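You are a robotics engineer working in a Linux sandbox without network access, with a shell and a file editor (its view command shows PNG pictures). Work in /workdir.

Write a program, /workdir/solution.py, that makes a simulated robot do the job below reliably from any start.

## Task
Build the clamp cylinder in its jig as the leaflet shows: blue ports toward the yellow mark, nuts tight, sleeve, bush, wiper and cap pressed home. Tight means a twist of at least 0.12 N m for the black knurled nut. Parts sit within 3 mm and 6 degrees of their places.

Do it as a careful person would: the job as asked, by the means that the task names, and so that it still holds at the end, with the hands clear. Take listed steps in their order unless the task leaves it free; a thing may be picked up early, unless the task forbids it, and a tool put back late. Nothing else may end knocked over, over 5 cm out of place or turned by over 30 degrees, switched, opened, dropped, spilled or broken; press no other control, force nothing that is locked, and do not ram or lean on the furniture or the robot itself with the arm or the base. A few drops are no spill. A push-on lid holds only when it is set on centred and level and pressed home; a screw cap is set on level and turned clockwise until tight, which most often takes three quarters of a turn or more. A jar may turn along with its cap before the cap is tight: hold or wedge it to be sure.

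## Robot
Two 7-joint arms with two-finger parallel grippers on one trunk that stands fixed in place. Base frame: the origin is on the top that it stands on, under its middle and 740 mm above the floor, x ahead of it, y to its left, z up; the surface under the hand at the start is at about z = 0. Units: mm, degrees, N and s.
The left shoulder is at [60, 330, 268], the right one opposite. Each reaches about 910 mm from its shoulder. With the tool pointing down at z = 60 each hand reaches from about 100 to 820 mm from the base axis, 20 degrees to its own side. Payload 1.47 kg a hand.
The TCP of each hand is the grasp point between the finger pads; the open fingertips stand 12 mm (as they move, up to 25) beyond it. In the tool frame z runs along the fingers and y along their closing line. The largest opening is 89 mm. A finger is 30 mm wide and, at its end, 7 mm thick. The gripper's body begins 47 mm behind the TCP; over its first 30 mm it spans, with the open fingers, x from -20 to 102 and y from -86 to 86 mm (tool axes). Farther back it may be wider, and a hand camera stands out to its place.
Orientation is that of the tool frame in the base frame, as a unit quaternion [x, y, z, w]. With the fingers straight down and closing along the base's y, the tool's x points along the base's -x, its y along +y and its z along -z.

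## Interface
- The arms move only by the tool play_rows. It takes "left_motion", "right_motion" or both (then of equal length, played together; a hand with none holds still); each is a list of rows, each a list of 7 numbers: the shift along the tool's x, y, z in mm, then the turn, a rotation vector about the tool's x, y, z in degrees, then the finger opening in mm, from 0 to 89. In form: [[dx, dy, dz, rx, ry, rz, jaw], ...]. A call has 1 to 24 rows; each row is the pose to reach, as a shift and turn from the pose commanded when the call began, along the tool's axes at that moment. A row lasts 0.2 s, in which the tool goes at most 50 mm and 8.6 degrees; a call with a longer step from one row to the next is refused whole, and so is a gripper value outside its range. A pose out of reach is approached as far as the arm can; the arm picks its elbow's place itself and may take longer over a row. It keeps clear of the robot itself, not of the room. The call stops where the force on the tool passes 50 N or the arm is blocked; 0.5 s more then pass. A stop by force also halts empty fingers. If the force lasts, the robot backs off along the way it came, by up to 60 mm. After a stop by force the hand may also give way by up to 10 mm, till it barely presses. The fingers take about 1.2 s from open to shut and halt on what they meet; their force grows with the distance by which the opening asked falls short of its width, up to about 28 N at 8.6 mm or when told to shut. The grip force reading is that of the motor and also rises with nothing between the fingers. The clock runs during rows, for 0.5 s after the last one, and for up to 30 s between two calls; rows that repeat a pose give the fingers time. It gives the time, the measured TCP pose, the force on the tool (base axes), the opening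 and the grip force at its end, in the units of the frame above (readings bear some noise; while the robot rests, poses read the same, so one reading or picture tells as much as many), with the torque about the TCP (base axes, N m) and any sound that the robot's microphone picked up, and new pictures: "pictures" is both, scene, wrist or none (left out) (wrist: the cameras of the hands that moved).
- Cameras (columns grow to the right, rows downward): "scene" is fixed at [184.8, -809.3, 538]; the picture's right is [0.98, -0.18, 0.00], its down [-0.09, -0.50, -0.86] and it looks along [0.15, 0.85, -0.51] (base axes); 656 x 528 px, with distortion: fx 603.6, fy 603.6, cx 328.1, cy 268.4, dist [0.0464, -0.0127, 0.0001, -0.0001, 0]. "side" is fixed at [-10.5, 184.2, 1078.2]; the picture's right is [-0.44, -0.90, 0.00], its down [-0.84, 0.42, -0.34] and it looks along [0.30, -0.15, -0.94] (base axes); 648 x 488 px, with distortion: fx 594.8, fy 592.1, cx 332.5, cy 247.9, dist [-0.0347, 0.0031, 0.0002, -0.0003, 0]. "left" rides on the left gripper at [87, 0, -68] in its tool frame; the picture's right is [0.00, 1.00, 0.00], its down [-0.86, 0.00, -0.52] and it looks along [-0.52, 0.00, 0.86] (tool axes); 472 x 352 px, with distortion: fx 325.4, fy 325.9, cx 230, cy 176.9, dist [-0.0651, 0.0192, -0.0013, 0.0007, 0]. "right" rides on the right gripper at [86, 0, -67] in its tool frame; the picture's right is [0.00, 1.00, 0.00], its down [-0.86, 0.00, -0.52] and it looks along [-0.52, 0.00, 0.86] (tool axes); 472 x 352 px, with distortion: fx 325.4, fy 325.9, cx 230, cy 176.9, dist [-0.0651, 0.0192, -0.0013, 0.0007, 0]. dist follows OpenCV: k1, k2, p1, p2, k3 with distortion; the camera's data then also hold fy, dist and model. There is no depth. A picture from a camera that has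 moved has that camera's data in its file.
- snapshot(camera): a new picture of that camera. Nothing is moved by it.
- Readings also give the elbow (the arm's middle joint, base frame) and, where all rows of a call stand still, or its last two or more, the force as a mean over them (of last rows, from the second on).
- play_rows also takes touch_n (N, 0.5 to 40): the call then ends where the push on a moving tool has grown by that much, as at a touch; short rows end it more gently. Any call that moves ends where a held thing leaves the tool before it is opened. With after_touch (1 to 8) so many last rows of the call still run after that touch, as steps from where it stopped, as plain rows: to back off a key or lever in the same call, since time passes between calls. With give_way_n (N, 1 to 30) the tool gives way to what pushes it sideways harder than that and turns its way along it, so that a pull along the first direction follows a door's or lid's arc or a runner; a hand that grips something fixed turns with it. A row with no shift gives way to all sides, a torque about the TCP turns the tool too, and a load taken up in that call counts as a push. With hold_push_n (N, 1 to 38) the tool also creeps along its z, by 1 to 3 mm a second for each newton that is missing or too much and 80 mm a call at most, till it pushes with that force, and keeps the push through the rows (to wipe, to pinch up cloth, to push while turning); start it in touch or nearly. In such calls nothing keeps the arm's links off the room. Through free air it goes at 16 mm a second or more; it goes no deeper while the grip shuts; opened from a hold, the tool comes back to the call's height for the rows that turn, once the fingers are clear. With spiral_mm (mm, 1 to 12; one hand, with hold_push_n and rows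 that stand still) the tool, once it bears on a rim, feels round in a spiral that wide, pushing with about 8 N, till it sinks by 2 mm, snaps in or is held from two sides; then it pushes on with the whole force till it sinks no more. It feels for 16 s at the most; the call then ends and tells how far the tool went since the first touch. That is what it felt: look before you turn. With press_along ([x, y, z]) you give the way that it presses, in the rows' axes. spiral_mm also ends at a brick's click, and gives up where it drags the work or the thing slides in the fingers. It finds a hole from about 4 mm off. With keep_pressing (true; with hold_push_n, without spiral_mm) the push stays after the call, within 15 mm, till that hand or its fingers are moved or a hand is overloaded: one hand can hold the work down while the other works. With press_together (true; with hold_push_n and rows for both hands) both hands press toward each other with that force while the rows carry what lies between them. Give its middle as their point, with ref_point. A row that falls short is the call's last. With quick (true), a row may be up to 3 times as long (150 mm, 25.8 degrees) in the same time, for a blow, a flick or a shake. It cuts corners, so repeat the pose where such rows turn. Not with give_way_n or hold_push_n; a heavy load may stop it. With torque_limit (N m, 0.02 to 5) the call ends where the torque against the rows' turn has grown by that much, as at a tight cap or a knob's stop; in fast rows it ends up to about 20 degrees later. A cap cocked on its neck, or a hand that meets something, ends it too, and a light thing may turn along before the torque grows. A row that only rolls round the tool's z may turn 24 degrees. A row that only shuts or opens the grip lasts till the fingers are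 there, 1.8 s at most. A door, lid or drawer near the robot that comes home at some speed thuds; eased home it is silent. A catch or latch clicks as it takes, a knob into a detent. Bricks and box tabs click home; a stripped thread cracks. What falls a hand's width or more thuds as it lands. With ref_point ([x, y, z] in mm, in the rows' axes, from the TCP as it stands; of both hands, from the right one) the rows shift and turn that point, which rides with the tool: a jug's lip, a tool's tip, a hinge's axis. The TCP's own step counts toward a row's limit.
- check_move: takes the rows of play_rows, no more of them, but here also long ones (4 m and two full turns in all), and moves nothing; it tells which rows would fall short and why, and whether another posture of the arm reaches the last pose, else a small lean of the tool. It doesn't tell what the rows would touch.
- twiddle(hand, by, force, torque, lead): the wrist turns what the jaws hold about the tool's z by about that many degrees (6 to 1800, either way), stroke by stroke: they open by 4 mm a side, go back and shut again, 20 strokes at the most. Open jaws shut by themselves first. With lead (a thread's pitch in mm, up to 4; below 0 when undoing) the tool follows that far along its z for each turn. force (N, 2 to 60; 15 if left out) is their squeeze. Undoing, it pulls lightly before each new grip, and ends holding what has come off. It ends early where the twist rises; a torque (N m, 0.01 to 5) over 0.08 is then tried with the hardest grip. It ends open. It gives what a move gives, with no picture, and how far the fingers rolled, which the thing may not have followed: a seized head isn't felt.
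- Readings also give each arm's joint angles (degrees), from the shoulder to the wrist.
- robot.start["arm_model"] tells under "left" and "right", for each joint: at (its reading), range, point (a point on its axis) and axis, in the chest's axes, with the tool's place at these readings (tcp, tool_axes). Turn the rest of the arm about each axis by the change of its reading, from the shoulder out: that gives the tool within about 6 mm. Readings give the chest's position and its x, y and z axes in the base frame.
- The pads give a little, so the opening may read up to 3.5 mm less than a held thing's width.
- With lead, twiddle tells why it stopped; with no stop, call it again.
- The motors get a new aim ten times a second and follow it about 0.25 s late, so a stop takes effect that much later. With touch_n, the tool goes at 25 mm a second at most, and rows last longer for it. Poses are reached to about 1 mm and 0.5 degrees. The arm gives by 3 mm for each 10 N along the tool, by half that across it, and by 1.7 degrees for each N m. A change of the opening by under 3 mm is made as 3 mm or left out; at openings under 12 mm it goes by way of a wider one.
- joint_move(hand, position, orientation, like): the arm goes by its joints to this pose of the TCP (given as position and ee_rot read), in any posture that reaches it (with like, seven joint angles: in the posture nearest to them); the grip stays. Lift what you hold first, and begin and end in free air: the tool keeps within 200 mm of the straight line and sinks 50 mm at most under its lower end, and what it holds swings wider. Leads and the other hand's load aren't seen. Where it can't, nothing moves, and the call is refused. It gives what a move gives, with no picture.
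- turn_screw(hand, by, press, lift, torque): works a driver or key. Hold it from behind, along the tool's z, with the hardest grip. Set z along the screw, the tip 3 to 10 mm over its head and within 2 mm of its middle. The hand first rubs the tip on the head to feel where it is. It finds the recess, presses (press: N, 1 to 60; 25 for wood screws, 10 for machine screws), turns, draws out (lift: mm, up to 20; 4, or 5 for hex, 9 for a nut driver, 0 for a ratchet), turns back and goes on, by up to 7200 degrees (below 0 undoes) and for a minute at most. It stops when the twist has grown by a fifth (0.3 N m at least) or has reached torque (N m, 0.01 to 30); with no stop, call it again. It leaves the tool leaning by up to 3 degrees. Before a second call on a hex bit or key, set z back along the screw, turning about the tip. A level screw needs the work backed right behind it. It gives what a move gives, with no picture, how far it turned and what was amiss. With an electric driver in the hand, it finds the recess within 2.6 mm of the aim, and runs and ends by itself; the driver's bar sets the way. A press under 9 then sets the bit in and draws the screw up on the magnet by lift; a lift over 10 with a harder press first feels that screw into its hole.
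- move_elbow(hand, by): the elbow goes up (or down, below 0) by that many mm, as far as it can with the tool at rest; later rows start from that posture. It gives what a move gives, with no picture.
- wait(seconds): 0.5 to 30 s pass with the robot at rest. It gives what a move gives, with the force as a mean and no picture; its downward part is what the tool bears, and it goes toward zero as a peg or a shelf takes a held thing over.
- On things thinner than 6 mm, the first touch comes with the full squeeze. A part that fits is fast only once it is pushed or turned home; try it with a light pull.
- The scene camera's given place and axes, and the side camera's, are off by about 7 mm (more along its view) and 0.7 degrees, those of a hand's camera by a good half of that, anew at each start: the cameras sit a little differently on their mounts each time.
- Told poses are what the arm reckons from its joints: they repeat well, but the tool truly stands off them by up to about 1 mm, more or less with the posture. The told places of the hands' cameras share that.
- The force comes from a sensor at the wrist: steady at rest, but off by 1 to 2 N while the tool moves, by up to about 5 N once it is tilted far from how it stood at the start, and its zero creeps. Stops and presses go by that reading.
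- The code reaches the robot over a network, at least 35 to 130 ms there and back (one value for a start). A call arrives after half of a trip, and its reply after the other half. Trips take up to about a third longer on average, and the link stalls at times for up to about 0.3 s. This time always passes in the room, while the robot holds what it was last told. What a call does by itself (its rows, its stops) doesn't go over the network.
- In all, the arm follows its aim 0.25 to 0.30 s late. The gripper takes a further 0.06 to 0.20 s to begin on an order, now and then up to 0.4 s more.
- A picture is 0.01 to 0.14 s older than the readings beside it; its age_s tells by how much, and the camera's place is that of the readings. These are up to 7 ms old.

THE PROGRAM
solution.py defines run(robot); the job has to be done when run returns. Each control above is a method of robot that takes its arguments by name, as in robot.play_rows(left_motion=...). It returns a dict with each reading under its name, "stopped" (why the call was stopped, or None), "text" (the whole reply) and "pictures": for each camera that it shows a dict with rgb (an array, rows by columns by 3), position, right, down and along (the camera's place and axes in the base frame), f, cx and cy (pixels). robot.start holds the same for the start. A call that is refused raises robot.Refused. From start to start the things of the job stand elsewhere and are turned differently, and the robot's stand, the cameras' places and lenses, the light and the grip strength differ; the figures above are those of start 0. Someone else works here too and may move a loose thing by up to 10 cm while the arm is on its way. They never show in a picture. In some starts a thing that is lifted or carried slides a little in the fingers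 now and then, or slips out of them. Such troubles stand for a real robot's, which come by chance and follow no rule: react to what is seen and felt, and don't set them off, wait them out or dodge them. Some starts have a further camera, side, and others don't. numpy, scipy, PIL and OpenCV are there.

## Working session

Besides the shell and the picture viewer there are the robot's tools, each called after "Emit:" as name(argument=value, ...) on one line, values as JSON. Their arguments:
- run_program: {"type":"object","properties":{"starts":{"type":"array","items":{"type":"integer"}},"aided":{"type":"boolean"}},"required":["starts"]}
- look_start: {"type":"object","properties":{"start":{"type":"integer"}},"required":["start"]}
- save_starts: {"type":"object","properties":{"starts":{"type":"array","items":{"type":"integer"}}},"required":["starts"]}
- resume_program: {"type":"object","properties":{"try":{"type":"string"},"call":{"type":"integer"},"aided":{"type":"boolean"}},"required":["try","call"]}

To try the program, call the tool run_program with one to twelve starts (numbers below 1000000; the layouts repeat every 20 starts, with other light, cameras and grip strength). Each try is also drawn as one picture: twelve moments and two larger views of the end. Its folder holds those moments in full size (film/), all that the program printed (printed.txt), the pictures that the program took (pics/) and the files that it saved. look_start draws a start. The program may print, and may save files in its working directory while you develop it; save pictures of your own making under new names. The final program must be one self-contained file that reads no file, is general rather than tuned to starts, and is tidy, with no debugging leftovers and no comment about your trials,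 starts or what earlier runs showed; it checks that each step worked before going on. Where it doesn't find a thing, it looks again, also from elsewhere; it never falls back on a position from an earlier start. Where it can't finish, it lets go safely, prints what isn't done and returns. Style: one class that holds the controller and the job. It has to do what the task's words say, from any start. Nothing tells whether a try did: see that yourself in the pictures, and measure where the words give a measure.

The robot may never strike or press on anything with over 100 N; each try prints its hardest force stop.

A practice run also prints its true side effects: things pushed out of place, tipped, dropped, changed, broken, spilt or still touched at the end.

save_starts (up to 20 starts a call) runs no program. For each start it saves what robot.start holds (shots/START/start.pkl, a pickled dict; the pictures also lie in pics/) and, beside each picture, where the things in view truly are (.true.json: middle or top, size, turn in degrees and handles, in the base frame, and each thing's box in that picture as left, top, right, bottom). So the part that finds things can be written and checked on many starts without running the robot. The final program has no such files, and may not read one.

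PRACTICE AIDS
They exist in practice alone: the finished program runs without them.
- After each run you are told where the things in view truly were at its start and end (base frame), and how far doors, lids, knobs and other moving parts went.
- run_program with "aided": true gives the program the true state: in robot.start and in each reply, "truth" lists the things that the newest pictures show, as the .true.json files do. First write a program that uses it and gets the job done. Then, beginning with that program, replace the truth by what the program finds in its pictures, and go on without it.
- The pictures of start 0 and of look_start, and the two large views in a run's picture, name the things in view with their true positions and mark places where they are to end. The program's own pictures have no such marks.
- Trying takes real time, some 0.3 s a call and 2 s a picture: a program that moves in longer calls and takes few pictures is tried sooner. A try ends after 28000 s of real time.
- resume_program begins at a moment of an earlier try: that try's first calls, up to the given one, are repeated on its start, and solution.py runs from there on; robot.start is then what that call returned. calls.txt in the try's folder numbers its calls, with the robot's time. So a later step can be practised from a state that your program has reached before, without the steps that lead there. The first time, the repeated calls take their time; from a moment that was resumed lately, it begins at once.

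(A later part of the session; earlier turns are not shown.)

```bash
cd /workdir && cat src/70_job.py | head -400
```

```text
    # ------------------------------------------------------------ keeping track of the bench

    def arm_bases(self):
        return ([prism(self.arms[hand].point[0], 0, 0, 0, 68, 0, 60) for hand in HANDS]
                + [prism(self.arms[hand].point[0], 0, 0, 0, 60, 0, 200) for hand in HANDS]
                + [prism((20, 0), 0, 0, 0, 58, 0, 200)])

    def things(self, without=None):
        """The solids of everything that stands on the bench."""
        parts = [part for part in self.loose + self.built if part is not without]
        return self.furniture.floors + self.furniture.solids + [s for part in parts for s in solids_of(part)]

    def obstacles(self, without=None):
        return self.things(without) + self.arm_bases()

    def missing(self):
        """How many parts of each name have not been located."""
        known = [part.name for part in self.loose + self.built + [self.held] if part and part is not self.unseen]
        return {name: kind.count - known.count(name) for name, kind in PARTS.items()}

    def add_parts(self, views, window=None, earlier_views=(), least=0.0):
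        """Takes note of the missing parts that the views show; doubtful ones get a closer look."""
        wanted, has_fallen = self.missing(), window is not None
        # A part may have fallen onto a ring, so rings are left out only where they could be taken for it.
        known = [part for part in self.loose if not PARTS[part.name].is_ring
                 or any(map(wanted.get, (part.name, "nut", TAKEN_FOR.get(part.name))))]
        known = self.arm_bases() + [solid for part in known + self.built for solid in solids_of(part)]
        found = find_parts(views, wanted, self.furniture, known, window, earlier_views)
        found = [part for part in found if part.quality > least]
        for part in found:
            part.at_start, part.views = not has_fallen, best_views(views, part.position) * has_fallen
            settled = refit(best_views(views, part.position), part, self.furniture.floors)
            if settled.match > part.match - 0.15:
                part.position, part.axes = settled.position, settled.axes
        self.loose += found
        for part in found:
            if part.quality < 0.95 or has_fallen:
                view = self.look_closer(part)
                if view and not self.measure(part, view):
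                    self.loose.remove(part)
                    self.furniture.spots.append(prism(part.position, 0, 0, 0, 4, *[part.position[2]] * 2))

    def look_closer(self, part):
        """A close picture of a part, from another side than the last one."""
        seen_from = bearing(part.position - part.views[-1].origin) if part.views else 90 * len(part.failures)
        return (self.look_at(part.position, 240, leans=(0, 15, -15), yaws=seen_from + np.arange(60, 301, 15))
                or self.look_at(part.position, 280, leans=(15, 0, 31, -15, -30, 50)))

    def take_stock(self):
        self.views = self.survey()
        self.furniture = find_furniture(self.views, self.jig)
        plan = Plan(self.views, (100, -600), (700, 600), 5.0)
        self.bare = plan.points[ndimage.uniform_filter(plan.layer("wood", 0), 9) > 0.9]
        self.add_parts(self.views)
        self.search(self.jig.middle, lambda: not any(self.missing().values()))
        for part in self.loose:
            self.first_places.setdefault(part.name, []).extend(solids_of(part))

    def search(self, near, satisfied, earlier_views=()):
        """Looks for missing parts from more and more places, round a point first.

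        Only a clear sighting ends the search early; without one, the likeliest of all is taken.
        """
        spots = [self.on_jig(x, y) for x in (-250, -60, 130, 320) for y in range(-600, 601, 200)]
        spots = [at_height(near, 0)] * 2 + sorted(spots, key=lambda spot: apart(spot, near))
        views = []
        for k, spot in enumerate(spot for spot in spots if spot[0] > 0):
            if satisfied():
                return
            side = np.arange(0, 180, 15) + 180 * (k % 2)
            view = (self.look_at(spot, 330, leans=(15, 31, 0, -15), yaws=side)
                    or self.look_at(spot, 440, leans=(0, 15, 31, -15, 50)))
            if view:
                views.append(view)
                self.add_parts(views[-4:], (spot[:2] - 260, spot[:2] + 260), earlier_views, 0.9)
        if views and not satisfied():
            self.add_parts(views, BENCH, earlier_views)

    def look_for(self, part):
        """Looks for a part that has gone astray. What looked like it at the start, in another place, is not it."""
        earlier_views = copies(self.views)
        hide_solids(earlier_views, self.first_places.get(part.name, []), 6)
        self.search(part.position, lambda: not self.missing()[part.name], earlier_views)

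    def measure(self, part, view, may_be_hidden=False):
        """Refines a loose part's pose from a close view; tells whether it is there."""
        views, floors = copies([view]), self.furniture.floors
        hide_solids(views, self.furniture.spots[:6], 1.0)
        found = refit(views, part, floors)
        lie, doubt = lie_of(part.axes), 0.15
        least = 0.13 if is_faint(part.name, lie) else 0.3
        if (part.views or found.match < least + 0.1) and not may_be_hidden:
            way = "upright" if lie or is_askew(part) else "fallen"
            way = "either" if "either" in PARTS[part.name].patterns else way
            yaw = bearing(part.axes[:, 0 if lie else 2])
            other = settle(part.views[-2:] + views, part.name, way, part.position, yaw, floors, True)
            if other and other.match > found.match + (-doubt if part.views else doubt):
                found = other
        if found.match < least or found.seen < 12:
            return may_be_hidden
        if abs(found.axes[:, 2] @ part.axes[:, 2]) < 0.7:
            part.oriented, part.either_end = False, part.name in EITHER_END
        elif found.axes[:, 2] @ part.axes[:, 2] < 0 and -1 not in PARTS[part.name].outlines:
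            found.axes = found.axes @ FLIP
        part.position, part.axes, part.views = found.position, found.axes, part.views and part.views + views
        return True

    def orient(self, part):
        """Turns a part's axes toward a cover's port, or the cap's open end; tells whether that was found."""
        kind = PARTS[part.name]
        if part.oriented or not (kind.period or part.name == "cap"):
            return True
        views = list(part.views or self.views * part.at_start)
        turns = ([turn_z(90 * quarter) for quarter in range(4)] if kind.period
                 else [np.eye(3), FLIP])
        for attempt in range(len(turns) + 2):
            verdicts = [shows_mark(views, part, part.axes @ turn) for turn in turns]
            if True in verdicts or (verdicts.count(None) == 1 and (attempt or len(turns) == 2)):
                part.axes = part.axes @ turns[verdicts.index(True in verdicts or None)]
                part.oriented = True
                break
            unseen = [turn for turn, verdict in zip(turns, verdicts) if verdict is None] or turns
            middle, normal = marked_face(part, part.axes @ unseen[attempt % len(unseen)])
            view = self.look_at(middle, 230, leans=(0, -15, 15, -30), yaws=bearing(-normal) + np.arange(-45, 46, 15))
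            if view and not self.measure(part, view):
                self.lose_sight_of(part)
                break
            views += [view] if view else []
        return part.oriented

    # ------------------------------------------------------------ planning

    def free_seats(self, step):
        """The step's part as it can come to sit; a cover's x runs through its port."""
        taken = [part.corner for part in self.built]
        corners = [at for at in map(tuple, TIE_RODS) if at not in taken] if step.name == "nut" else [(0, 0, 0)]
        return [Record(name=step.name, position=self.on_jig(*corner) + UP * (step.foot + PARTS[step.name].height / 2),
                       axes=turn_z(self.jig.yaw + 180), corner=corner) for corner in corners]

    def seen_by(self, hand, point):
        """A point of the jig as that hand finds it."""
        return point + self.jig_by[hand] - self.jig.middle

    def ways_to_seat(self, held, step, without=None):
        """The ways to let go of the held part over its place in the cylinder."""
        releases = []
        for seat in self.free_seats(step):
            if PARTS[step.name].period:
                frames = [seat.axes @ held.axes.T]
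            else:
                frames = [frame for end in ((1, -1) if held.either_end else (1,))
                          for frame in frames_for(held, end, self.jig.yaw + np.arange(0, 360, 15))]
            for release in list_releases(held, frames, seat.position, self.obstacles(without), step.drops):
                release.seat = seat
                releases.append(release)
        return releases

    def spot_costs(self, name, lie, near, without=None):
        """How ill each bare point of the bench suits a part: it wants room round it, and both hands near."""
        kind, solids = PARTS[name], self.obstacles(without)[1:]
        room = np.minimum(distances(self.bare, solids).min(1), np.linalg.norm(self.bare - self.jig.middle, axis=1) - 90)
        room = room - max(kind.radius, 0 if lie else kind.height / 2)
        shoulders = np.array([self.arms[hand].point[0] for hand in HANDS])
        spans = np.linalg.norm(self.bare[:, None] - shoulders, axis=2)
        costs = (np.maximum(75 - room, 0) / 20 + np.linalg.norm(self.bare - near, axis=1) / 400
                 + np.maximum(spans.max(1) - 620, 0) / 150 + np.maximum(300 - spans.min(1), 0) / 50)
        return np.where(room < 15, np.inf, costs)

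    def ways_to_drag(self, part):
        """The ways to draw a part that lies on the bench itself to a better place nearby."""
        paths = self.bare - at_height(part.position, 0)
        costs = self.spot_costs(part.name, lie_of(part.axes), part.position, part)
        costs[(np.linalg.norm(paths, axis=1) > 170) | (np.linalg.norm(paths, axis=1) < 30)] = np.inf
        sectors, drags = np.degrees(np.arctan2(paths[:, 1], paths[:, 0])) // 10, []
        for sector in np.unique(sectors[np.isfinite(costs)]) if lowest_point(part) < 5 else ():
            best = np.where(sectors == sector, costs, np.inf).argmin()
            for drag in list_drags(part, paths[best], self.obstacles(part)):
                drag.cost += costs[best]
                drags.append(drag)
        return drags

    def ways_aside(self, held, lie, near, without=None):
        """The ways to set the held part down with that lie on a free piece of the bench."""
        kind, costs = PARTS[held.name], self.spot_costs(held.name, lie, near, without)
        releases = []
        for _ in range(4):
            spot, cost = self.bare[costs.argmin()], costs.min()
            costs[np.linalg.norm(self.bare - spot, axis=1) < 70] = np.inf
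            middle = spot + UP * (kind.height / 2 if lie else kind.radius)
            for release in list_releases(held, frames_for(held, lie, range(0, 360, 30)), middle,
                                         self.obstacles(without), (0, 2, 5, 8, 11)):
                release.cost += cost
                releases.append(release)
        return releases

    def in_reach(self, hand, stations, without=None):
        """The stations that the hand reaches, each with its posture and whole cost, the best first."""
        if not stations:
            return []
        costs, postures = reach_costs(self.arms[hand], stations, self.things(without))
        options = [Record(**{**vars(station), "hand": hand, "posture": posture, "cost": station.cost + cost})
                   for station, cost, posture in zip(stations, costs, postures) if np.isfinite(station.cost + cost)]
        return sorted(options, key=lambda option: option.cost)

    def choose_grasp(self, part, onward, spare=False):
        """The best grasp of a part from which `onward(held)` has a way to go on; None if there is none."""
        distinct = {}
        for grasp in list_grasps(part, self.furniture.floors, self.obstacles(part), spare):
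            distinct.setdefault((grasp.yaw, grasp.lean, grasp.aside), grasp)
        grasps = [grasp for hand in HANDS for grasp in self.in_reach(hand, list(distinct.values()), part)]
        for grasp in grasps:
            grasp.cost += self.doubt(grasp.hand, grasp.posture)
            grasp.cost += sum(0.7 * (hand == grasp.hand) + 3 * (abs(wrap(yaw - grasp.yaw)) < 20 and lean == grasp.lean)
                              for hand, yaw, lean in part.failures)
        best, least, onward_costs = None, np.inf, {}
        round_and_upright = abs(part.axes[2, 2]) > 0.99 and not PARTS[part.name].period
        for grasp in sorted(grasps, key=lambda grasp: grasp.cost):
            if best and grasp.cost > least - min(onward_costs.values()) + 1:
                break
            key = (grasp.hand, grasp.lean, grasp.aside, 0 if round_and_upright else grasp.yaw)
            if key not in onward_costs:
                held = held_as(part, grasp.position, grasp.axes, grasp.closed)
                onward_costs[key] = min([release.cost + self.doubt(grasp.hand, release.posture)
                                         for release in self.in_reach(grasp.hand, onward(held), part)] + [np.inf])
            if grasp.cost + onward_costs[key] < least:
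                best, least = grasp, grasp.cost + onward_costs[key]
        return best

    # ------------------------------------------------------------ picking and setting down

    def lose_sight_of(self, part):
        """Looks for a part that isn't where it was."""
        self.loose.remove(part)
        self.look_for(part)
        for other in self.loose:
            if other.name == part.name and apart(other.position, part.position) < 8:
                other.failures = part.failures

    def pick(self, part, grasp):
        """Takes a part, measuring it again on the way down; tells whether the hand holds it."""
        hand, point = grasp.hand, grip_point(part)
        near = max(40, max(solid[7] for solid in solids_of(part)) + 20 - point[2] + grasp.depth)
        lengthwise = 0 if lie_of(part.axes) and not is_askew(part) else 2
        planned_yaw, planned_rise = grasp.yaw - bearing(part.axes[:, lengthwise]), math.asin(0.999 * part.axes[2, 2])
        part.failures.append((hand, grasp.yaw, grasp.lean))
        for height in (near + 55, near):
            position, axes = grasp_pose(part, grasp)
            if height > near and grasp.lean < -20:
                view = self.look_at(point, 220, [hand], (0, -15, 15))
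            elif height > near or grasp.lean < -20:
                if not self.come_down(hand, position + UP * height, axes, grasp.posture):
                    return False
                view = self.look(hand)
            else:
                self.jaw[hand] = grasp.opening
                self.move(hand, position + UP * height, axes, step=20)
                view = self.look(hand)
            if view and not self.measure(part, view, grasp.lean < -20 and height == near):
                self.lose_sight_of(part)
                return False
            yaw, grasp.yaw = grasp.yaw, planned_yaw + bearing(part.axes[:, lengthwise])
            if (np.linalg.norm(grip_point(part) - point) > 6 or abs(wrap(grasp.yaw - yaw)) > 20
                    or abs(math.asin(0.999 * part.axes[2, 2]) - planned_rise) > 0.15):
                part.failures.pop()
                return False
        position, axes = grasp_pose(part, grasp)
        self.grip(hand, grasp.opening)
        self.move(hand, position + UP * 25, axes, step=10)
        swing = finger_reach(grasp.closed) - finger_reach(grasp.opening)
        self.feel(hand, position - UP * grasp.flat * (swing + 4), 3.0 if grasp.flat else 5.0)
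        if self.pose(hand)[0][2] - position[2] > (0 if grasp.flat else 2.5):
            return False
        if grasp.flat:
            self.move(hand, self.pose(hand)[0] + UP * (0.3 + swing / 2))
        _, width, _, squeeze = grip_for(part)
        self.grip(hand, squeeze)
        self.move(hand)
        if not (squeeze + 0.5 if part.name == "gasket" else width - 6) < self.opening(hand) < grasp.width + 2.5:
            self.grip(hand, grasp.opening + 6)
            return False
        self.held = held_as(part, *self.pose(hand), self.opening(hand))
        self.held.position[1] = 0
        vars(self.held).update(hand=hand, oriented=part.oriented, came_from=part.position, lie=lie_of(part.axes))
        self.loose.remove(part)
        self.held.first_seen = self.see_held()
        self.shift(hand, UP * 15, step=8)
        return True

    def see_held(self):
        """The pose in which the hand's camera sees a large part held along the fingers; None for any other."""
        held = self.held
        if held.name not in ("end cover", "piston rod", "rod cover") or held.axes[2, 2] > -0.8:
            return None
        spread = (2, 0.5, 3, 1, 3, 3 * bool(PARTS[held.name].period))
        guess = getattr(held, "first_seen", None) or held
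        found = fit([in_tool_frame(self.look(held.hand))], outlines_of(held.name, 1), guess.position, guess.axes,
                    spread, (14, 7, 3, 2))
        return found if found.match > 0.45 else None

    def follow_slide(self):
        """Takes account of how far the held part has slid in the fingers since it was gripped."""
        held, before = self.held, self.held.first_seen
        now = before and self.see_held()
        if now:
            turn = Rotation.from_matrix(now.axes @ before.axes.T)
            if np.linalg.norm(now.position - before.position) > 3 or turn.magnitude() > 0.045:
                held.position, held.axes = held.position + now.position - before.position, turn.as_matrix() @ held.axes
                held.first_seen = now

    def lost_part(self):
        """Gives the part that has left the fingers, at the place where it did."""
        held, self.held = self.held, None
        position, axes = self.pose(held.hand)
        return loose_part(held.name, position + axes @ held.position, axes @ held.axes)

    def let_go(self, opening):
        """Opens the hand; gives the part at the place where it was let go."""
        held, part = self.held, self.lost_part()
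        part.either_end, part.oriented = held.either_end, held.oriented
        self.grip(held.hand, opening)
        self.move(held.hand)
        return part

    def put_aside(self):
        """Sets the held part down on the bench."""
        held, hand = self.held, self.held.hand
        for lie in next_lies(held.name, held.lie):
            release = self.go_over(self.in_reach(hand, self.ways_aside(held, lie, held.came_from)), lambda _: 20)
            if release:
                break
        else:
            raise Unfinished(f"no free place was found for the {held.name}")
        self.feel(hand, release.position - UP * 1.5, 3.0)
        part = self.let_go(release.opening)
        part.position, part.axes = laid_down(part, self.furniture.floors)
        self.loose.append(part)
        self.shift(hand, UP * 20, step=10)

    def grasp_to_move(self, part):
        grasps = (self.choose_grasp(part, lambda held: self.ways_aside(held, lie, part.position, part), spare=True)
                  for lie in next_lies(part.name, lie_of(part.axes)))
        return next(filter(None, grasps), None)

    def move_aside(self, part):
        """Moves a loose part to a free place; tells whether there was a way to try it."""
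        grasp = self.grasp_to_move(part)
        try:
            if grasp and self.pick(part, grasp):
                self.put_aside()
        except Lost:
            self.look_for(self.lost_part())
        return grasp is not None

    def free_up(self, part):
        """Moves a neighbour that keeps the hand off a part; tells whether there was one."""
        for other in sorted(self.loose, key=lambda other: apart(other.position, part.position)):
            if other is not part and apart(other.position, part.position) < 150:
                self.loose.remove(other)
                helps = self.grasp_to_move(part)
                self.loose.append(other)
                if helps and self.move_aside(other):
                    return True
        return False

    def is_still_there(self, part):
        """Takes another look at a loose part, and looks for it if it has gone."""
        view = self.look_closer(part)
        if view and not self.measure(part, view):
            self.lose_sight_of(part)
        return part in self.loose

    def drag(self, part):
        """Draws a part that no grasp fits out into the open."""
        drags = self.ways_to_drag(part)
        drag = self.go_over([drag for hand in HANDS for drag in self.in_reach(hand, drags, part)], lambda _: 130)
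        if drag is None:
            return
        self.grip(drag.hand, 0)
        self.move(drag.hand, drag.position + UP * 45, step=20)
        self.feel(drag.hand, drag.position - UP, 3.0)
        self.shift(drag.hand, drag.path - UP * 0.5, step=5, touch_n=12)
        self.shift(drag.hand, UP * 40, step=10)
        part.position = part.position + drag.path / 2
        self.lose_sight_of(part)

    def shielded(self, part):
        """Whether the cylinder would cover a loose part, or leave no easy way to take it."""
        if distances(self.jig.middle, solids_of(part)).min() < 62:
            return True
        if part.name == "end cover" or apart(part.position, self.jig.middle) > 200:
            return False
        fixed = self.furniture.floors + self.furniture.solids + self.arm_bases()
        built = prism(self.jig.middle, self.jig.yaw, 29, 29, 2, 0, 159)
        grasps = list_grasps(part, self.furniture.floors, fixed + [built])
        return not any(option.cost < 3 for hand in HANDS for option in self.in_reach(hand, grasps[:150], part))

    def clear_jig(self):
        """Takes away the parts that lie on the jig or so near that the cylinder would shield them."""
        judged = {}
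        for _ in range(24):
```

```bash
cd /workdir && sed -n 401,720p src/70_job.py
```

```text
            judged.update({part: self.shielded(part) for part in self.loose if part not in judged})
            in_the_way = sorted((part for part in self.loose if judged[part] and len(part.failures) < 4),
                                key=lambda part: (len(part.failures), -part.position[2]))
            if not any(map(self.move_aside, in_the_way)) and not any(map(self.free_up, in_the_way)):
                break
        if any(distances(self.jig.middle, solids_of(part)).min() < 43 for part in self.loose):
            raise Unfinished("the jig could not be cleared")

    def fetch(self, step):
        """Gets the step's part into a hand so that it can be put in; tells whether that is done."""
        if not any(part.name == step.name for part in self.loose):
            self.search(self.jig.middle, lambda: any(part.name == step.name for part in self.loose))
        parts = sorted((part for part in self.loose if part.name == step.name),
                       key=lambda part: (len(part.failures), part.either_end, apart(part.position, self.jig.middle)))
        if not parts:
            raise Unfinished(f"the {step.name} was not found")
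        for part in parts:
            if PARTS[part.name].period and lie_of(part.axes) < 1:
                continue
            grasp = self.orient(part) and self.choose_grasp(part, lambda held: self.ways_to_seat(held, step, part))
            if part not in self.loose:
                return False
            if grasp:
                return self.pick(part, grasp)
        if not any(map(self.move_aside, parts)) and not any(map(self.free_up, parts)):
            parts[0].failures.append((None, 0, 0))
            if self.is_still_there(parts[0]):
                self.drag(parts[0])
        return False

    # ------------------------------------------------------------ putting parts in

    def lower(self, hand, goal, slack):
        """Lowers the held part, feeling round for the way where it is held up; gives how far above the goal it ends."""
        across = self.aim[hand][1][:, 1]
        ahead = np.cross(across, UP)
        centre, lowest, tries = np.array(goal), np.inf, 0
        target = centre
        while tries < len(FEELS):
            rest = self.force(hand)
            self.feel(hand, target)
            left = self.pose(hand)[0][2] - goal[2]
            if left < slack:
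                break
            if left < lowest - 3:
                centre, lowest, tries = target, left, 0
            push = at_height(self.force(hand) - rest, 0)
            if np.linalg.norm(push) > 2 and tries < 4:
                target = target + 0.7 * unit(push)
            else:
                target = centre + FEELS[tries][0] * ahead + FEELS[tries][1] * across
            tries += 1
            self.shift(hand, UP * 3)
            self.move(hand, at_height(target, self.aim[hand][0][2]))
        return left

    def insert(self, step):
        """Puts the held part into its place and lets go; gives its seat, or None where it had to be put aside."""
        held, hand = self.held, self.held.hand
        rise = step.entry - step.foot
        release = self.go_over(self.in_reach(hand, self.ways_to_seat(held, step)), lambda way: rise + 22 - way.drop)
        if release is None:
            return self.put_aside()
        if (release.axes @ held.axes)[2, 2] < 0:
            held.axes, held.lie = held.axes @ FLIP, -held.lie
        self.follow_slide()
        seat = release.seat
        axes = squared(release.axes, held, seat)
        home = self.seen_by(hand, seat.position) - axes @ held.position
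        self.move(hand, home + UP * (rise + 5), axes, step=10)
        self.move(hand)
        rest = self.force(hand)
        left = self.lower(hand, home + UP * (release.drop - 2 * (release.drop == 0)), step.slack)
        # Only one end of a nut catches on the thread; the other slides down without bearing on it.
        wrong_end = step.name == "nut" and held.either_end and left < 2.3 and self.force(hand)[2] - rest[2] < 1.6
        if left >= step.slack or wrong_end:
            self.feel(hand, at_height(self.aim[hand][0], home[2] + rise + 5), 15.0, 6.0)
            if wrong_end:
                held.axes, held.lie, held.either_end = held.axes @ FLIP, -held.lie, False
            return self.put_aside()
        self.let_go(release.opening)
        self.shift(hand, UP * 12, step=6)
        return seat

    def sight(self, step, seat):
        """The pose of a part in the cylinder; None where it shows there from no side."""
        sides = list(self.jig.yaw + np.arange(0, 360, 90))
        leans = (-15, 0, -25) if seat.name == "gasket" else (-35, -25, -15, 0)  # from low down the boss hides a gasket
        for attempt in range(3):
            view = None
            if PARTS[seat.name].period and attempt == 0:
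                view = self.look_at(seat.position, 230, leans=leans, yaws=self.jig.yaw + np.arange(-45, 46, 15))
            view = view or self.look_at(seat.position, 230, leans=leans, yaws=sides)
            if view is None:
                break
            found = find_seated(view, step, self.seen_by(view.camera, seat.position), seat.axes)
            if found:
                return found
            sides.remove(min(sides, key=lambda yaw: abs(wrap(yaw - bearing(seat.position - view.origin)))))
        return None

    def nudge(self, ring, seat, attempt):
        """Frees a ring that hangs askew on a boss by pushing its low side in with the slanted fingertips.

        On the rod's taller hub that side is also lifted, so that the other slips off, and then pressed down.
        """
        low, kind, is_gasket = bearing(ring.axes[:, 2]), PARTS[seat.name], seat.name == "gasket"
        level, poses = max(2.5 - attempt, 0) if is_gasket else -1.5, []
        for azimuth in self.jig.yaw + np.arange(0, 360, 90):
            corner = seat.position + (kind.radius + 6) * heading(azimuth) + UP * level
            poses += [(corner - axes @ [edge, 0, finger_reach(0)], axes, 0, (wrap(azimuth - low) / 25) ** 2)
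                      for axes, edge in ((tool_axes(azimuth + 180, -30), -15), (tool_axes(azimuth, 30), 15))]
        station = self.station(poses)
        hand, inward = station.hand, -unit(at_height(station.position - seat.position, 0))
        self.feel(hand, station.position, 3.0)
        self.feel(hand, self.aim[hand][0] + 8.5 * inward, 2.0, 1.5)
        if not is_gasket:
            self.feel(hand, self.aim[hand][0] + 0.5 * inward + 6.5 * UP, 6.0, 1.5)
        self.shift(hand, -5 * inward, step=2.5)
        self.shift(hand, UP * 14, step=7)
        if not is_gasket:
            self.feel(hand, station.position + 10.5 * inward + 20 * UP, 3.0)
            self.feel(hand, station.position + 10.5 * inward + 7 * UP, 3.0, 2.0)
        self.shift(hand, UP * 15, step=8)

    def sits(self, step, seat):
        """Looks at a part that has gone into the cylinder and levels it; tells whether it is in its place."""
        self.built.append(seat)
        for attempt in range(5):
            found = self.sight(step, seat)
            if found is None:
                self.unseen = seat
                self.look_for(seat)
                is_elsewhere, self.unseen = not self.missing()[seat.name], None
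                if is_elsewhere:
                    self.built.remove(seat)
                else:
                    self.doubts.append(f"the {seat.name} was not seen in its place")
                return not is_elsewhere
            if found.amiss:
                self.built.remove(seat)
                self.loose.append(loose_part(seat.name, found.position, found.axes))
                if step.name == "nut" and found.position[2] < NUT_CAUGHT:
                    self.loose[-1].axes, self.loose[-1].either_end = found.axes @ FLIP, False
                return False
            if found.tilt < 5 or step.pressed:
                return True
            self.nudge(found, seat, attempt)
        self.doubts.append(f"the {seat.name} did not lie flat")
        return True

    def seat_below(self, step, part):
        """The free seat over which a part has left the fingers, if there is one."""
        seats = [seat for seat in self.free_seats(step) if apart(seat.position, part.position) < 12]
        return seats[0] if seats and part.name == step.name else None

    # ------------------------------------------------------------ pressing and screwing

    def station(self, poses):
        """Brings whichever hand suits best over one of the (position, axes, opening, cost) poses; gives that one."""
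        options = []
        for hand in HANDS:
            stations = [Record(position=self.seen_by(hand, position), axes=axes, opening=opening,
                               cost=cost + 0.5 * (hand in self.parked)) for position, axes, opening, cost in poses]
            for station in stations:
                gap = clearance(GRIPPER_BODY, station.position[None], station.axes[None], self.obstacles())
                station.cost += crowding(gap)[0]
            options += self.in_reach(hand, stations)
        option = self.go_over(options, lambda option: max(30, 195 - option.position[2]))
        if option is None:
            raise Unfinished("the cylinder could not be reached")
        self.grip(option.hand, option.opening)
        return option

    def push_down(self, hand, force):
        """Presses straight down for a moment, giving way to the sides."""
        axes = self.aim[hand][1]
        self.call("play_rows", **{f"{hand}_motion": [[0, 0, 0, 0, 0, 0, self.jaw[hand]]] * 8}, hold_push_n=force,
                  press_along=(axes.T @ -UP).tolist(), give_way_n=1)

    def press_home(self, step, may_be_home):
        """Presses a part down with the fingertips until it snaps in; it may have done so as it was set on."""
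        top, snaps = self.on_jig(0, 0, step.foot + PARTS[step.name].height + 1.2), self.snaps
        if step.name == "sleeve":
            frames = [tool_axes(self.jig.yaw + turn, -35) for turn in range(45, 360, 90)]
            poses = [(top - axes @ [14, 0, finger_reach(13.5) - 1], axes, 13.5, 0) for axes in frames]
        else:
            opening = 0 if step.name == "cap" else 14
            poses = [(top + UP * finger_reach(opening), tool_axes(self.jig.yaw + turn), opening, 0)
                     for turn in range(0, 360, 90)]
        for _ in range(3):
            station = self.station(poses)
            hand = station.hand
            self.feel(hand, station.position + UP * 6, 3.0)
            self.feel(hand, station.position - UP * 4, 3.0, 1.5)
            for force in (10, 18, 26) if may_be_home else (10, 18, 26, 34):
                if self.snaps == snaps:
                    self.push_down(hand, force)
            self.aim[hand] = self.pose(hand)
            self.shift(hand, UP * 14, step=5)
            self.aim[hand] = self.pose(hand)
            self.grip(hand, station.opening + 10)
            self.feel(hand, self.aim[hand][0] + UP * 20, 6.0, 5.0)
            if self.snaps > snaps or may_be_home:
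                return
        raise Unfinished(f"the {step.name} did not snap home")

    def over_nut(self, nut, height):
        """Brings open fingers down round a nut whose middle is at that height; gives the hand."""
        tangent = bearing(nut.position - self.jig.middle)
        position = at_height(nut.position, height + 21)
        station = self.station([(position, tool_axes(tangent + turn), 22, 0) for turn in (0, 180)])
        if not self.feel(station.hand, station.position):
            raise Unfinished("the fingers did not get round a nut")
        return station.hand

    def roll(self, hand, angle, **options):
        """Rolls the tool clockwise, following the thread."""
        position, axes = self.aim[hand]
        shares = np.arange(1, math.ceil(abs(angle) / 23.9) + 1) / math.ceil(abs(angle) / 23.9)
        return self.play(hand, [(position, axes @ turn_z(angle * share)) for share in shares], **options)

    def run_down(self, nut):
        """Spins a nut down until it nearly bears on the cover."""
        hand = self.over_nut(nut, NUT_CAUGHT)
        self.roll(hand, -60)
        stroke = ([[0, 0, 0, 0, 0, 0, 13]] + [[0, 0, k / 15, 0, 0, 24 * k, 13] for k in (1, 2, 3, 4, 5, 5)]
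                  + [[0, 0, 1 / 3, 0, 0, 24 * k, 21] for k in (5, 4, 3, 2, 1, 0)])
        for _ in range(17):
            if self.call("play_rows", **{f"{hand}_motion": stroke}, torque_limit=0.08)["stopped"]:
                break
        self.aim[hand] = self.pose(hand)
        self.grip(hand, 22)
        self.shift(hand, UP * 25, step=10)

    def tighten(self, nut):
        """Turns a nut until the twist is well over what is asked; gives how far it still went."""
        hand, rolled = self.over_nut(nut, nut.position[2] + 0.5), 0
        for _ in range(5):
            reply = self.call("twiddle", hand=hand, by=540, force=15, torque=0.2, lead=1)
            rolled += reply.get("fingers rolled", 0)
            if "torque asked for" in str(reply["stopped"]):
                break
        else:
            raise Unfinished("a nut did not get tight")
        self.aim[hand] = self.pose(hand)
        self.grip(hand, 22)
        self.shift(hand, UP * 25, step=10)
        return rolled

    def tighten_all(self):
        """Tightens the nuts crosswise, and goes round again as long as one of them gives."""
        nuts = [part for corner in TIE_RODS for part in self.built if part.corner == tuple(corner)]
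        for _ in range(3):
            if max([self.tighten(nut) for nut in nuts]) < 40:
                return

    # ------------------------------------------------------------ the job

    def install(self, step):
        for _ in range(14):
            snaps = self.snaps
            try:
                seat = self.fetch(step) and self.insert(step)
            except Lost:
                part = self.lost_part()
                seat = self.seat_below(step, part) or self.look_for(part)
            if seat and self.sits(step, seat):
                break
        else:
            raise Unfinished(f"the {step.name} could not be put in")
        if step.pressed:
            self.press_home(step, self.snaps > snaps)
        if step.name == "nut":
            self.run_down(self.built[-1])
            if [part.name for part in self.built].count("nut") == 4:
                self.tighten_all()

    def build(self):
        self.take_stock()
        self.clear_jig()
        for step in STEPS:
            self.install(step)
            self.done += 1

    def let_go_safely(self):
        """Sets down what a hand still holds, if need be where it came from."""
        try:
            self.put_aside()
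        except Unfinished:
            held, hand = self.held, self.held.hand
            axes = self.aim[hand][1]
            self.rise(hand)
            self.move(hand, at_height(held.came_from - axes @ held.position, self.aim[hand][0][2]))
            self.feel(hand, at_height(self.aim[hand][0], 0))
            self.let_go(held.width + 10)

    def run(self):
        """Does the job, leaves the hands clear of it, and tells what is not done."""
        try:
            self.build()
        except (Unfinished, self.robot.Refused) as reason:
            print(f"Stopped: {reason}. Not done: {', '.join(step.name for step in STEPS[self.done:])}.")
        try:
            if self.held:
                self.let_go_safely()
        except Lost:
            print(f"The {self.lost_part().name} slipped out of the fingers.")
        for hand in HANDS:
            self.park(hand)
        for doubt in self.doubts:
            print(f"In doubt: {doubt}.")
        if self.done == len(STEPS):
            print("The cylinder is built.")


def run(robot):
    CylinderBuilder(robot).run()
```

```bash
cd /workdir && cat src/50_planning.py
```

```text
# ---------------------------------------------------------------- planning grips
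#
# The hand always comes down and goes up vertically, so only its lowest pose has to be clear.

ROOMY = 6.0  # more clearance than this is of no further use
TIGHT = 1.5  # the least clearance to work with
LEANS = (0, 15, -15, 30, -30, -40, 50)

# How each part is held: the height of the pads' middle on it, its width there,
# how far the fingertips may reach beyond, and the opening that is asked for.
GRIPS = {
    "end cover": (95, 68, 14, 58),
    "gasket": (2, 52, 7.5, 26),
    "piston rod": (97, 12, 12, 0),
    "blue seal": (3, 39, 5.5, 31),
    "white ring": (3, 39, 5.5, 30),
    "piston plate": (3, 38, 5.5, 29),
    "sleeve": (7, 20, 5, 11),
    "barrel": (51, 47, 5, 38),
    "rod cover": (19, 58, 6.5, 49),
    "nut": (10, 16, 6.5, 7),
    "bush": (18, 26, 4, 17),
    "wiper": (5, 23, 3.5, 14),
    "cap": (10, 16, 5, 7),
}
OTHER_GRIPS = {  # for parts that lie (0) or stand on their heads (-1)
    ("end cover", 0): (72, 49, 7, 40),
    ("piston rod", 0): (70, 12, 8, 0),
    ("rod cover", -1): (14, 58, 6.5, 49),
    ("bush", -1): (14, 26, 4, 17),
    ("cap", -1): (5, 16, 4, 7),
    ("nut", -1): (5, 16, 4, 7),
}


def shell(xs, ys, zs, gap):
    """Points on the faces of a box."""
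    steps = [np.linspace(low, high, math.ceil(abs(high - low) / gap) + 1) for low, high in (xs, ys, zs)]
    points = box(*steps)
    return points[np.any((points == points.min(0)) | (points == points.max(0)), axis=1)]


GRIPPER_BODY = np.vstack([shell((-24, 32), (-56, 56), (-75, -45), 9), shell((-36, 36), (-56, 56), (-150, -75), 12),
                          shell((-61, -36), (-40, 40), (-126, -79), 12), shell((36, 70), (-19, 19), (-120, -76), 9),
                          shell((70, 115), (-19, 19), (-115, -63), 9),
                          *(circle(50, z, 20) for z in range(-165, -290, -20))])


def gripper_points(opening):
    """Points on the outside of the hand, in the tool frame."""
    pad, tip = opening / 2, finger_reach(opening)
    knuckle = 55 + 34 * opening / OPEN
    finger = [shell((-15, 15), (pad, pad + 8.2), (tip - 24, tip), 5),
              shell((-15, 15), (pad + 1.8, pad + 8.2), (tip - 60, tip - 24), 6),
              shell((-9, 9), (pad + 8.2, pad + 14.3), (tip - 36, tip - 12), 6.2)]
    for share in np.linspace(0, 1, 7):
        outer, level = pad + 16 + share * (knuckle - pad - 16), (tip - 36) * (1 - share) - 48 * share
        finger.append(box(np.linspace(-17, 17, 5), np.linspace(pad + 8, outer, 4), [level]))
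    finger = np.vstack(finger + [shell((-17, 17), (50, knuckle), (-90, -48), 11)])
    return np.vstack([finger, finger * [1, -1, 1], GRIPPER_BODY])


def clearance(points, positions, frames, solids, most=ROOMY):
    """How far the points stay off the solids in each pose; a gap above a solid counts threefold."""
    result = np.full(len(positions), most, np.float32)
    cloud = points.astype(np.float32) @ frames.transpose(0, 2, 1).astype(np.float32)
    cloud = (cloud + positions[:, None].astype(np.float32)).reshape(-1, 3)
    owner = np.repeat(np.arange(len(positions)), len(points))
    near = distances(positions, solids).min(0) < np.linalg.norm(points, axis=1).max() + most
    for solid in sorted(np.array(solids)[near].tolist(), key=lambda solid: -solid[7]):
        low = cloud[:, 2] < solid[7] + most / 3
        if not low.all():
            cloud, owner = cloud[low], owner[low]
        gaps = np.maximum(distances(cloud, [solid])[:, 0], 3 * (cloud[:, 2] - solid[7]))
        np.minimum.at(result, owner[gaps < most], gaps[gaps < most])
    return result


def crowding(gaps):
    """The cost of working with so little clearance."""
    return np.where(gaps < TIGHT, np.inf, ((ROOMY - gaps) / 3) ** 2)


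def grip_for(part):
    return OTHER_GRIPS.get((part.name, lie_of(part.axes)), GRIPS[part.name])


def closing_lines(part, spare):
    """(camera yaw, width) of the ways to close on a part; with `spare`, also rough ones askew."""
    width, kind = grip_for(part)[1], PARTS[part.name]
    if is_askew(part):
        offsets = (0, 20, -20) if spare else (0,)
        return [(bearing(part.axes[:, 2]) + turn + offset, width) for turn in (0, 180) for offset in offsets]
    if not lie_of(part.axes):
        turns = range(0, 360, 10 if spare and kind.height < 25 else 180)
        return [(bearing(part.axes[:, 2]) + turn, round(np.abs(heading(turn)) @ [width, kind.height, 0]))
                for turn in turns]
    first = bearing(part.axes[:, 0]) + 45 * (part.name == "end cover")
    return [(first + turn, width) for turn in range(0, 360, kind.period or 15)]


def grip_point(part):
    """Where the pads' middle is to be; an end cover that lies is taken by its upper tie rods."""
    point = part.position + part.axes[:, 2] * (grip_for(part)[0] - PARTS[part.name].height / 2)
    return point + UP * 22 * (part.name == "end cover" and not lie_of(part.axes))


def grasp_pose(part, grasp):
    """The tool's pose that takes the part, as it lies, with that grasp."""
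    axes = tool_axes(grasp.yaw, grasp.lean)
    return grip_point(part) - axes @ [grasp.aside, 0, finger_reach(grasp.closed) - grasp.depth], axes


def list_grasps(part, floors, solids, spare=False):
    """All ways to take a part that keep the hand clear of the solids, the best first."""
    point, (_, usual, deepest, squeeze) = grip_point(part), grip_for(part)
    height = point[2] - ground_under(point, floors)
    flat = height < 5 and not is_askew(part)  # the fingertips have to go right down to the ground
    asides = (0, 6, -6, 10, -10) + (13, -13) * spare
    grasps = []
    for yaw, width in closing_lines(part, spare):
        closed = squeeze if part.name == "gasket" else width
        for lean, aside in itertools.product([0] if flat else LEANS, asides):
            rise, fall = math.sin(math.radians(lean)), math.cos(math.radians(lean))
            most = min(deepest, (height - 2 - 15 * abs(rise) - aside * rise) / fall)
            cost = abs(lean) / 30 + (aside / 9) ** 2 + (width - usual) / 3
            grasps += [Record(yaw=yaw, lean=lean, aside=aside, depth=depth, width=width, closed=closed, flat=flat,
                              opening=width + 2 * gap, cost=cost + (deepest - depth) / deepest)
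                       for depth in {most, min(most, 3.5)} if flat or depth >= 2.5 for gap in (6, 3)]
    for grasp in grasps:
        grasp.position, grasp.axes = grasp_pose(part, grasp)
    for opening, closed in {(grasp.opening, grasp.closed) for grasp in grasps}:
        group = [grasp for grasp in grasps if (grasp.opening, grasp.closed) == (opening, closed)]
        poses = np.array([g.position for g in group]), np.array([g.axes for g in group])
        gaps = np.minimum(clearance(gripper_points(opening), *poses, solids + solids_of(part)),
                          clearance(gripper_points(closed)[:-len(GRIPPER_BODY)], *poses, solids))
        for grasp, cost in zip(group, crowding(gaps)):
            grasp.cost += cost
    return sorted((grasp for grasp in grasps if np.isfinite(grasp.cost)), key=lambda grasp: grasp.cost)


def held_as(part, position, axes, width):
    """A part as the tool at that pose holds it: in the tool frame."""
    return Record(name=part.name, position=axes.T @ (part.position - position), axes=axes.T @ part.axes,
                  width=width, either_end=part.either_end)


def frames_for(held, direction, yaws):
    """Tool frames that point the held part's axis upward (1), downward (-1) or level (0).

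    The closing line stays level, across each of the yaws.
    """
    axis = held.axes[:, 2]
    if abs(axis[1]) > (0.2 if direction else 0.95):
        leans = [] if direction else [0, 15, -15]
    else:
        upright = math.degrees(math.atan2(axis[0], -axis[2]))
        leans = [wrap(upright + turn) for turn in {1: [0], -1: [180], 0: [90, -90]}[direction]]
    return [tool_axes(yaw, lean) for lean in leans if abs(lean) < 105 for yaw in yaws]


def next_lies(name, lie):
    """The lies in which to set a part down that lay so, the best first: each is a step nearer to its seat."""
    if PARTS[name].is_ring:
        return [1]
    if lie == 0:
        return [1, 0] if PARTS[name].radius > 20 else [0, 1]
    return [1, 0] if lie > 0 else [0, -1]


def squared(axes, held, seat):
    """The tool axes nearest to the given ones that hold the part square to its seat."""
    if PARTS[held.name].period:
        return seat.axes @ held.axes.T
    return Rotation.align_vectors(UP, axes @ held.axes[:, 2])[0].as_matrix() @ axes


def list_releases(held, frames, middle, solids, drops):
    """Ways to let go of the held part over a place, each as low as the hand stays clear, the best first."""
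    if not frames:
        return []
    frames = np.array(frames)
    positions = middle - frames @ held.position
    opening = (GRIPS["gasket"][1] if held.name == "gasket" else round(held.width) + 1) + 7
    points = np.vstack([gripper_points(opening), gripper_points(held.width)[:-len(GRIPPER_BODY)]])
    costs = np.array([crowding(clearance(points, positions + UP * drop, frames, solids)) + drop / 6 for drop in drops])
    costs += 1.5 * np.maximum(-frames[:, 2, 0] - 0.5, 0)  # the camera had better not hang low
    releases = [Record(position=position + UP * drops[k], axes=axes, drop=drops[k], cost=cost[k], opening=opening)
                for position, axes, cost, k in zip(positions, frames, costs.T, costs.argmin(0))]
    return sorted((release for release in releases if np.isfinite(release.cost)), key=lambda r: r.cost)


def list_drags(part, path, solids):
    """Ways to draw a low part that far along the bench, with the shut fingers pressing on its top."""
    kind, fingers = PARTS[part.name], gripper_points(0)
    hull = cylinder(kind.radius * (1.3 if kind.period else 1), -kind.height / 2, kind.height / 2, 12) @ part.axes.T
    shifts = np.linspace(0, 1, 8)[:, None] * path
    gaps = clearance(hull, part.position + shifts, np.array([np.eye(3)] * len(shifts)), solids[1:])
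    if gaps.min() < min(gaps[0], 3) - 1 or (lie_of(part.axes) and kind.height > 30):
        return []
    rolling = 0 if lie_of(part.axes) else 2 * np.linalg.norm(np.cross(unit(path), part.axes[:, 2]))
    drags = []
    for turn, lean in itertools.product(range(0, 360, 90), LEANS):
        axes = tool_axes(bearing(path) + turn, lean)
        position = part.position - axes @ [-15 * np.sign(lean), 0, finger_reach(0)]
        gap = clearance(fingers, position + shifts, np.array([axes] * len(shifts)), solids[1:]).min()
        drags.append(Record(position=position, axes=axes, path=path, cost=crowding(gap) + abs(lean) / 30 + rolling))
    return [drag for drag in drags if np.isfinite(drag.cost)]


HAND_CORNERS = np.vstack([box((-15, 15), (-50, 50), [20]), box((-20, 20), (-85, 85), (-40, -90)),
                          box((-60, 115), (-20, 20), (-65, -120)), box((-36, 36), (-55, 55), [-150])])


def postures_for(arm, positions, frames, seeds=None):
    """Joint angles for each pose, their cost (inf where the robot is in its own way) and the joints' places."""
    angles, costs, joints = inverse_kinematics(arm, positions, frames, seeds)
    hand = HAND_CORNERS @ frames.transpose(0, 2, 1) + positions[:, None]
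    wrist = np.concatenate([joints[:, 5:], joints[:, 6:] - 97 * frames[:, None, :, 2]], 1)
    columns = arm.point[0, :2], arm.point[0, :2] * [1, -1]
    for points, column, least in ((hand, columns[0], 72), (hand, columns[1], 135), (wrist, columns[1], 205)):
        spare = np.linalg.norm(points[..., :2] - column, axis=2).min(1) - least
        costs = np.where(spare < 0, np.inf, costs + np.maximum(30 - spare, 0) / 15)
    stretch = np.linalg.norm(joints[:, 5] - joints[:, 1], axis=1)
    return angles, costs + np.maximum(stretch - 580, 0) / 40 + np.maximum(-30 - angles[:, 5], 0) / 15, joints


def reach_costs(arm, stations, solids):
    """How hard it is for an arm to work at each station and a little above it, and its postures there."""
    positions, frames = np.array([s.position for s in stations]), np.array([s.axes for s in stations])
    angles, costs, joints = postures_for(arm, positions, frames)
    costs = np.maximum(costs, postures_for(arm, positions + UP * 70, frames, angles)[1])
    links = np.concatenate([joints[:, 3:-1] + share * np.diff(joints[:, 3:], axis=1) for share in (0, 0.3, 0.6)], 1)
    gaps = np.maximum(distances(links, solids), links[..., 2:] - np.array(solids)[:, 7]).min((1, 2))
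    return np.where(gaps < 62, np.inf, costs), angles


# ---------------------------------------------------------------- the leaflet's steps

def make_step(name, foot, entry, fall=0, least_fall=0, slack=4.5, pressed=False):
    """A part's foot comes to rest at `foot` and first meets the work at `entry`.

    It may slide down the last `fall` mm by itself, where the hand can't follow,
    and counts as gone in where the hand stops less than `slack` above its goal.
    """
    drops = tuple(range(least_fall, fall + 1, 2))
    return Record(name=name, foot=foot, entry=entry, drops=drops, slack=slack, pressed=pressed)


TIE_ROD_TOP, ROD_TOP = 127, 154
NUT_CAUGHT = 128.0  # the middle of a nut that rests on the start of its thread
STEPS = [
    make_step("end cover", 10, 22),
    make_step("gasket", 30, TIE_ROD_TOP, 50),
    make_step("piston rod", 27, TIE_ROD_TOP, slack=8),
    make_step("blue seal", 44, ROD_TOP, 56),
    make_step("white ring", 50, ROD_TOP, 56),
    make_step("piston plate", 56, ROD_TOP, 56),
    make_step("sleeve", 62.5, ROD_TOP, 56, pressed=True),
    make_step("barrel", 34, ROD_TOP, 16),
    make_step("gasket", 90, ROD_TOP, 16),
    make_step("rod cover", 85, ROD_TOP),
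    *[make_step("nut", 112, TIE_ROD_TOP, 2, least_fall=2, slack=8)] * 4,
    make_step("bush", 100, ROD_TOP, 30, pressed=True),
    make_step("wiper", 123, ROD_TOP, 16, slack=13, pressed=True),
    make_step("cap", 141, ROD_TOP, 4, slack=6, pressed=True),
]

# Where to try next when a part is held up: toward the camera, and along the closing line.
FEELS = ((1.3, 0), (-1.3, 0), (0, 1.2), (0, -1.2), (2.6, 0), (-2.6, 0), (1.4, 1.4), (-1.4, -1.4), (1.4, -1.4),
         (-1.4, 1.4), (0, 2.4), (0, -2.4), (3.8, 0), (-3.8, 0))


def find_seated(view, step, home, home_axes):
    """The pose in which the view shows the step's part at or over its place, and whether it is amiss; or None."""
    kind, is_nut = PARTS[step.name], step.name == "nut"

    def best(guesses, spread):
        return max((fit_part([view], step.name, home + shift, axes, spread) for shift, axes in guesses),
                   key=lambda found: found.match)

    rises = (0, NUT_CAUGHT - home[2]) if is_nut else (0,)
    found = best([(UP * rise, home_axes) for rise in rises], (1, 1, 0.7, 1, 1, 2 * bool(kind.period)))
    if kind.is_ring and not step.pressed:
        hangs = [(10, 4.5, 3)] if step.name == "gasket" else [(24, 7, 1.5), (9, 4, 0.5)]
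        cocked = best([(UP * rise + off * heading(low), lying(low, tilt - 90))
                       for tilt, rise, off in hangs for low in range(0, 360, 45)], (1.5, 1.5, 1.5, 4, 4, 0))
        found = cocked if cocked.match > found.match + 0.1 and cocked.tilt > 5 else found
    if not shows_in_place(view, found):
        found = best([(UP * rise, home_axes) for rise in np.arange(6, step.entry - step.foot + 4, 4)],
                     (2, 2, 1.5, 3, 3, 3 * bool(kind.period)))
        is_threaded = found.position[2] - kind.height / 2 < step.entry - 10
        found.amiss = not (step.pressed and is_threaded)  # the press takes it the rest of the way
        return found if found.match > 0.55 else None
    uncaught = is_nut and found.position[2] < (NUT_CAUGHT + home[2]) / 2
    turned_away = kind.period > 0 and shows_mark([view], found, found.axes) is False
    found.amiss = uncaught or turned_away
    return found
```

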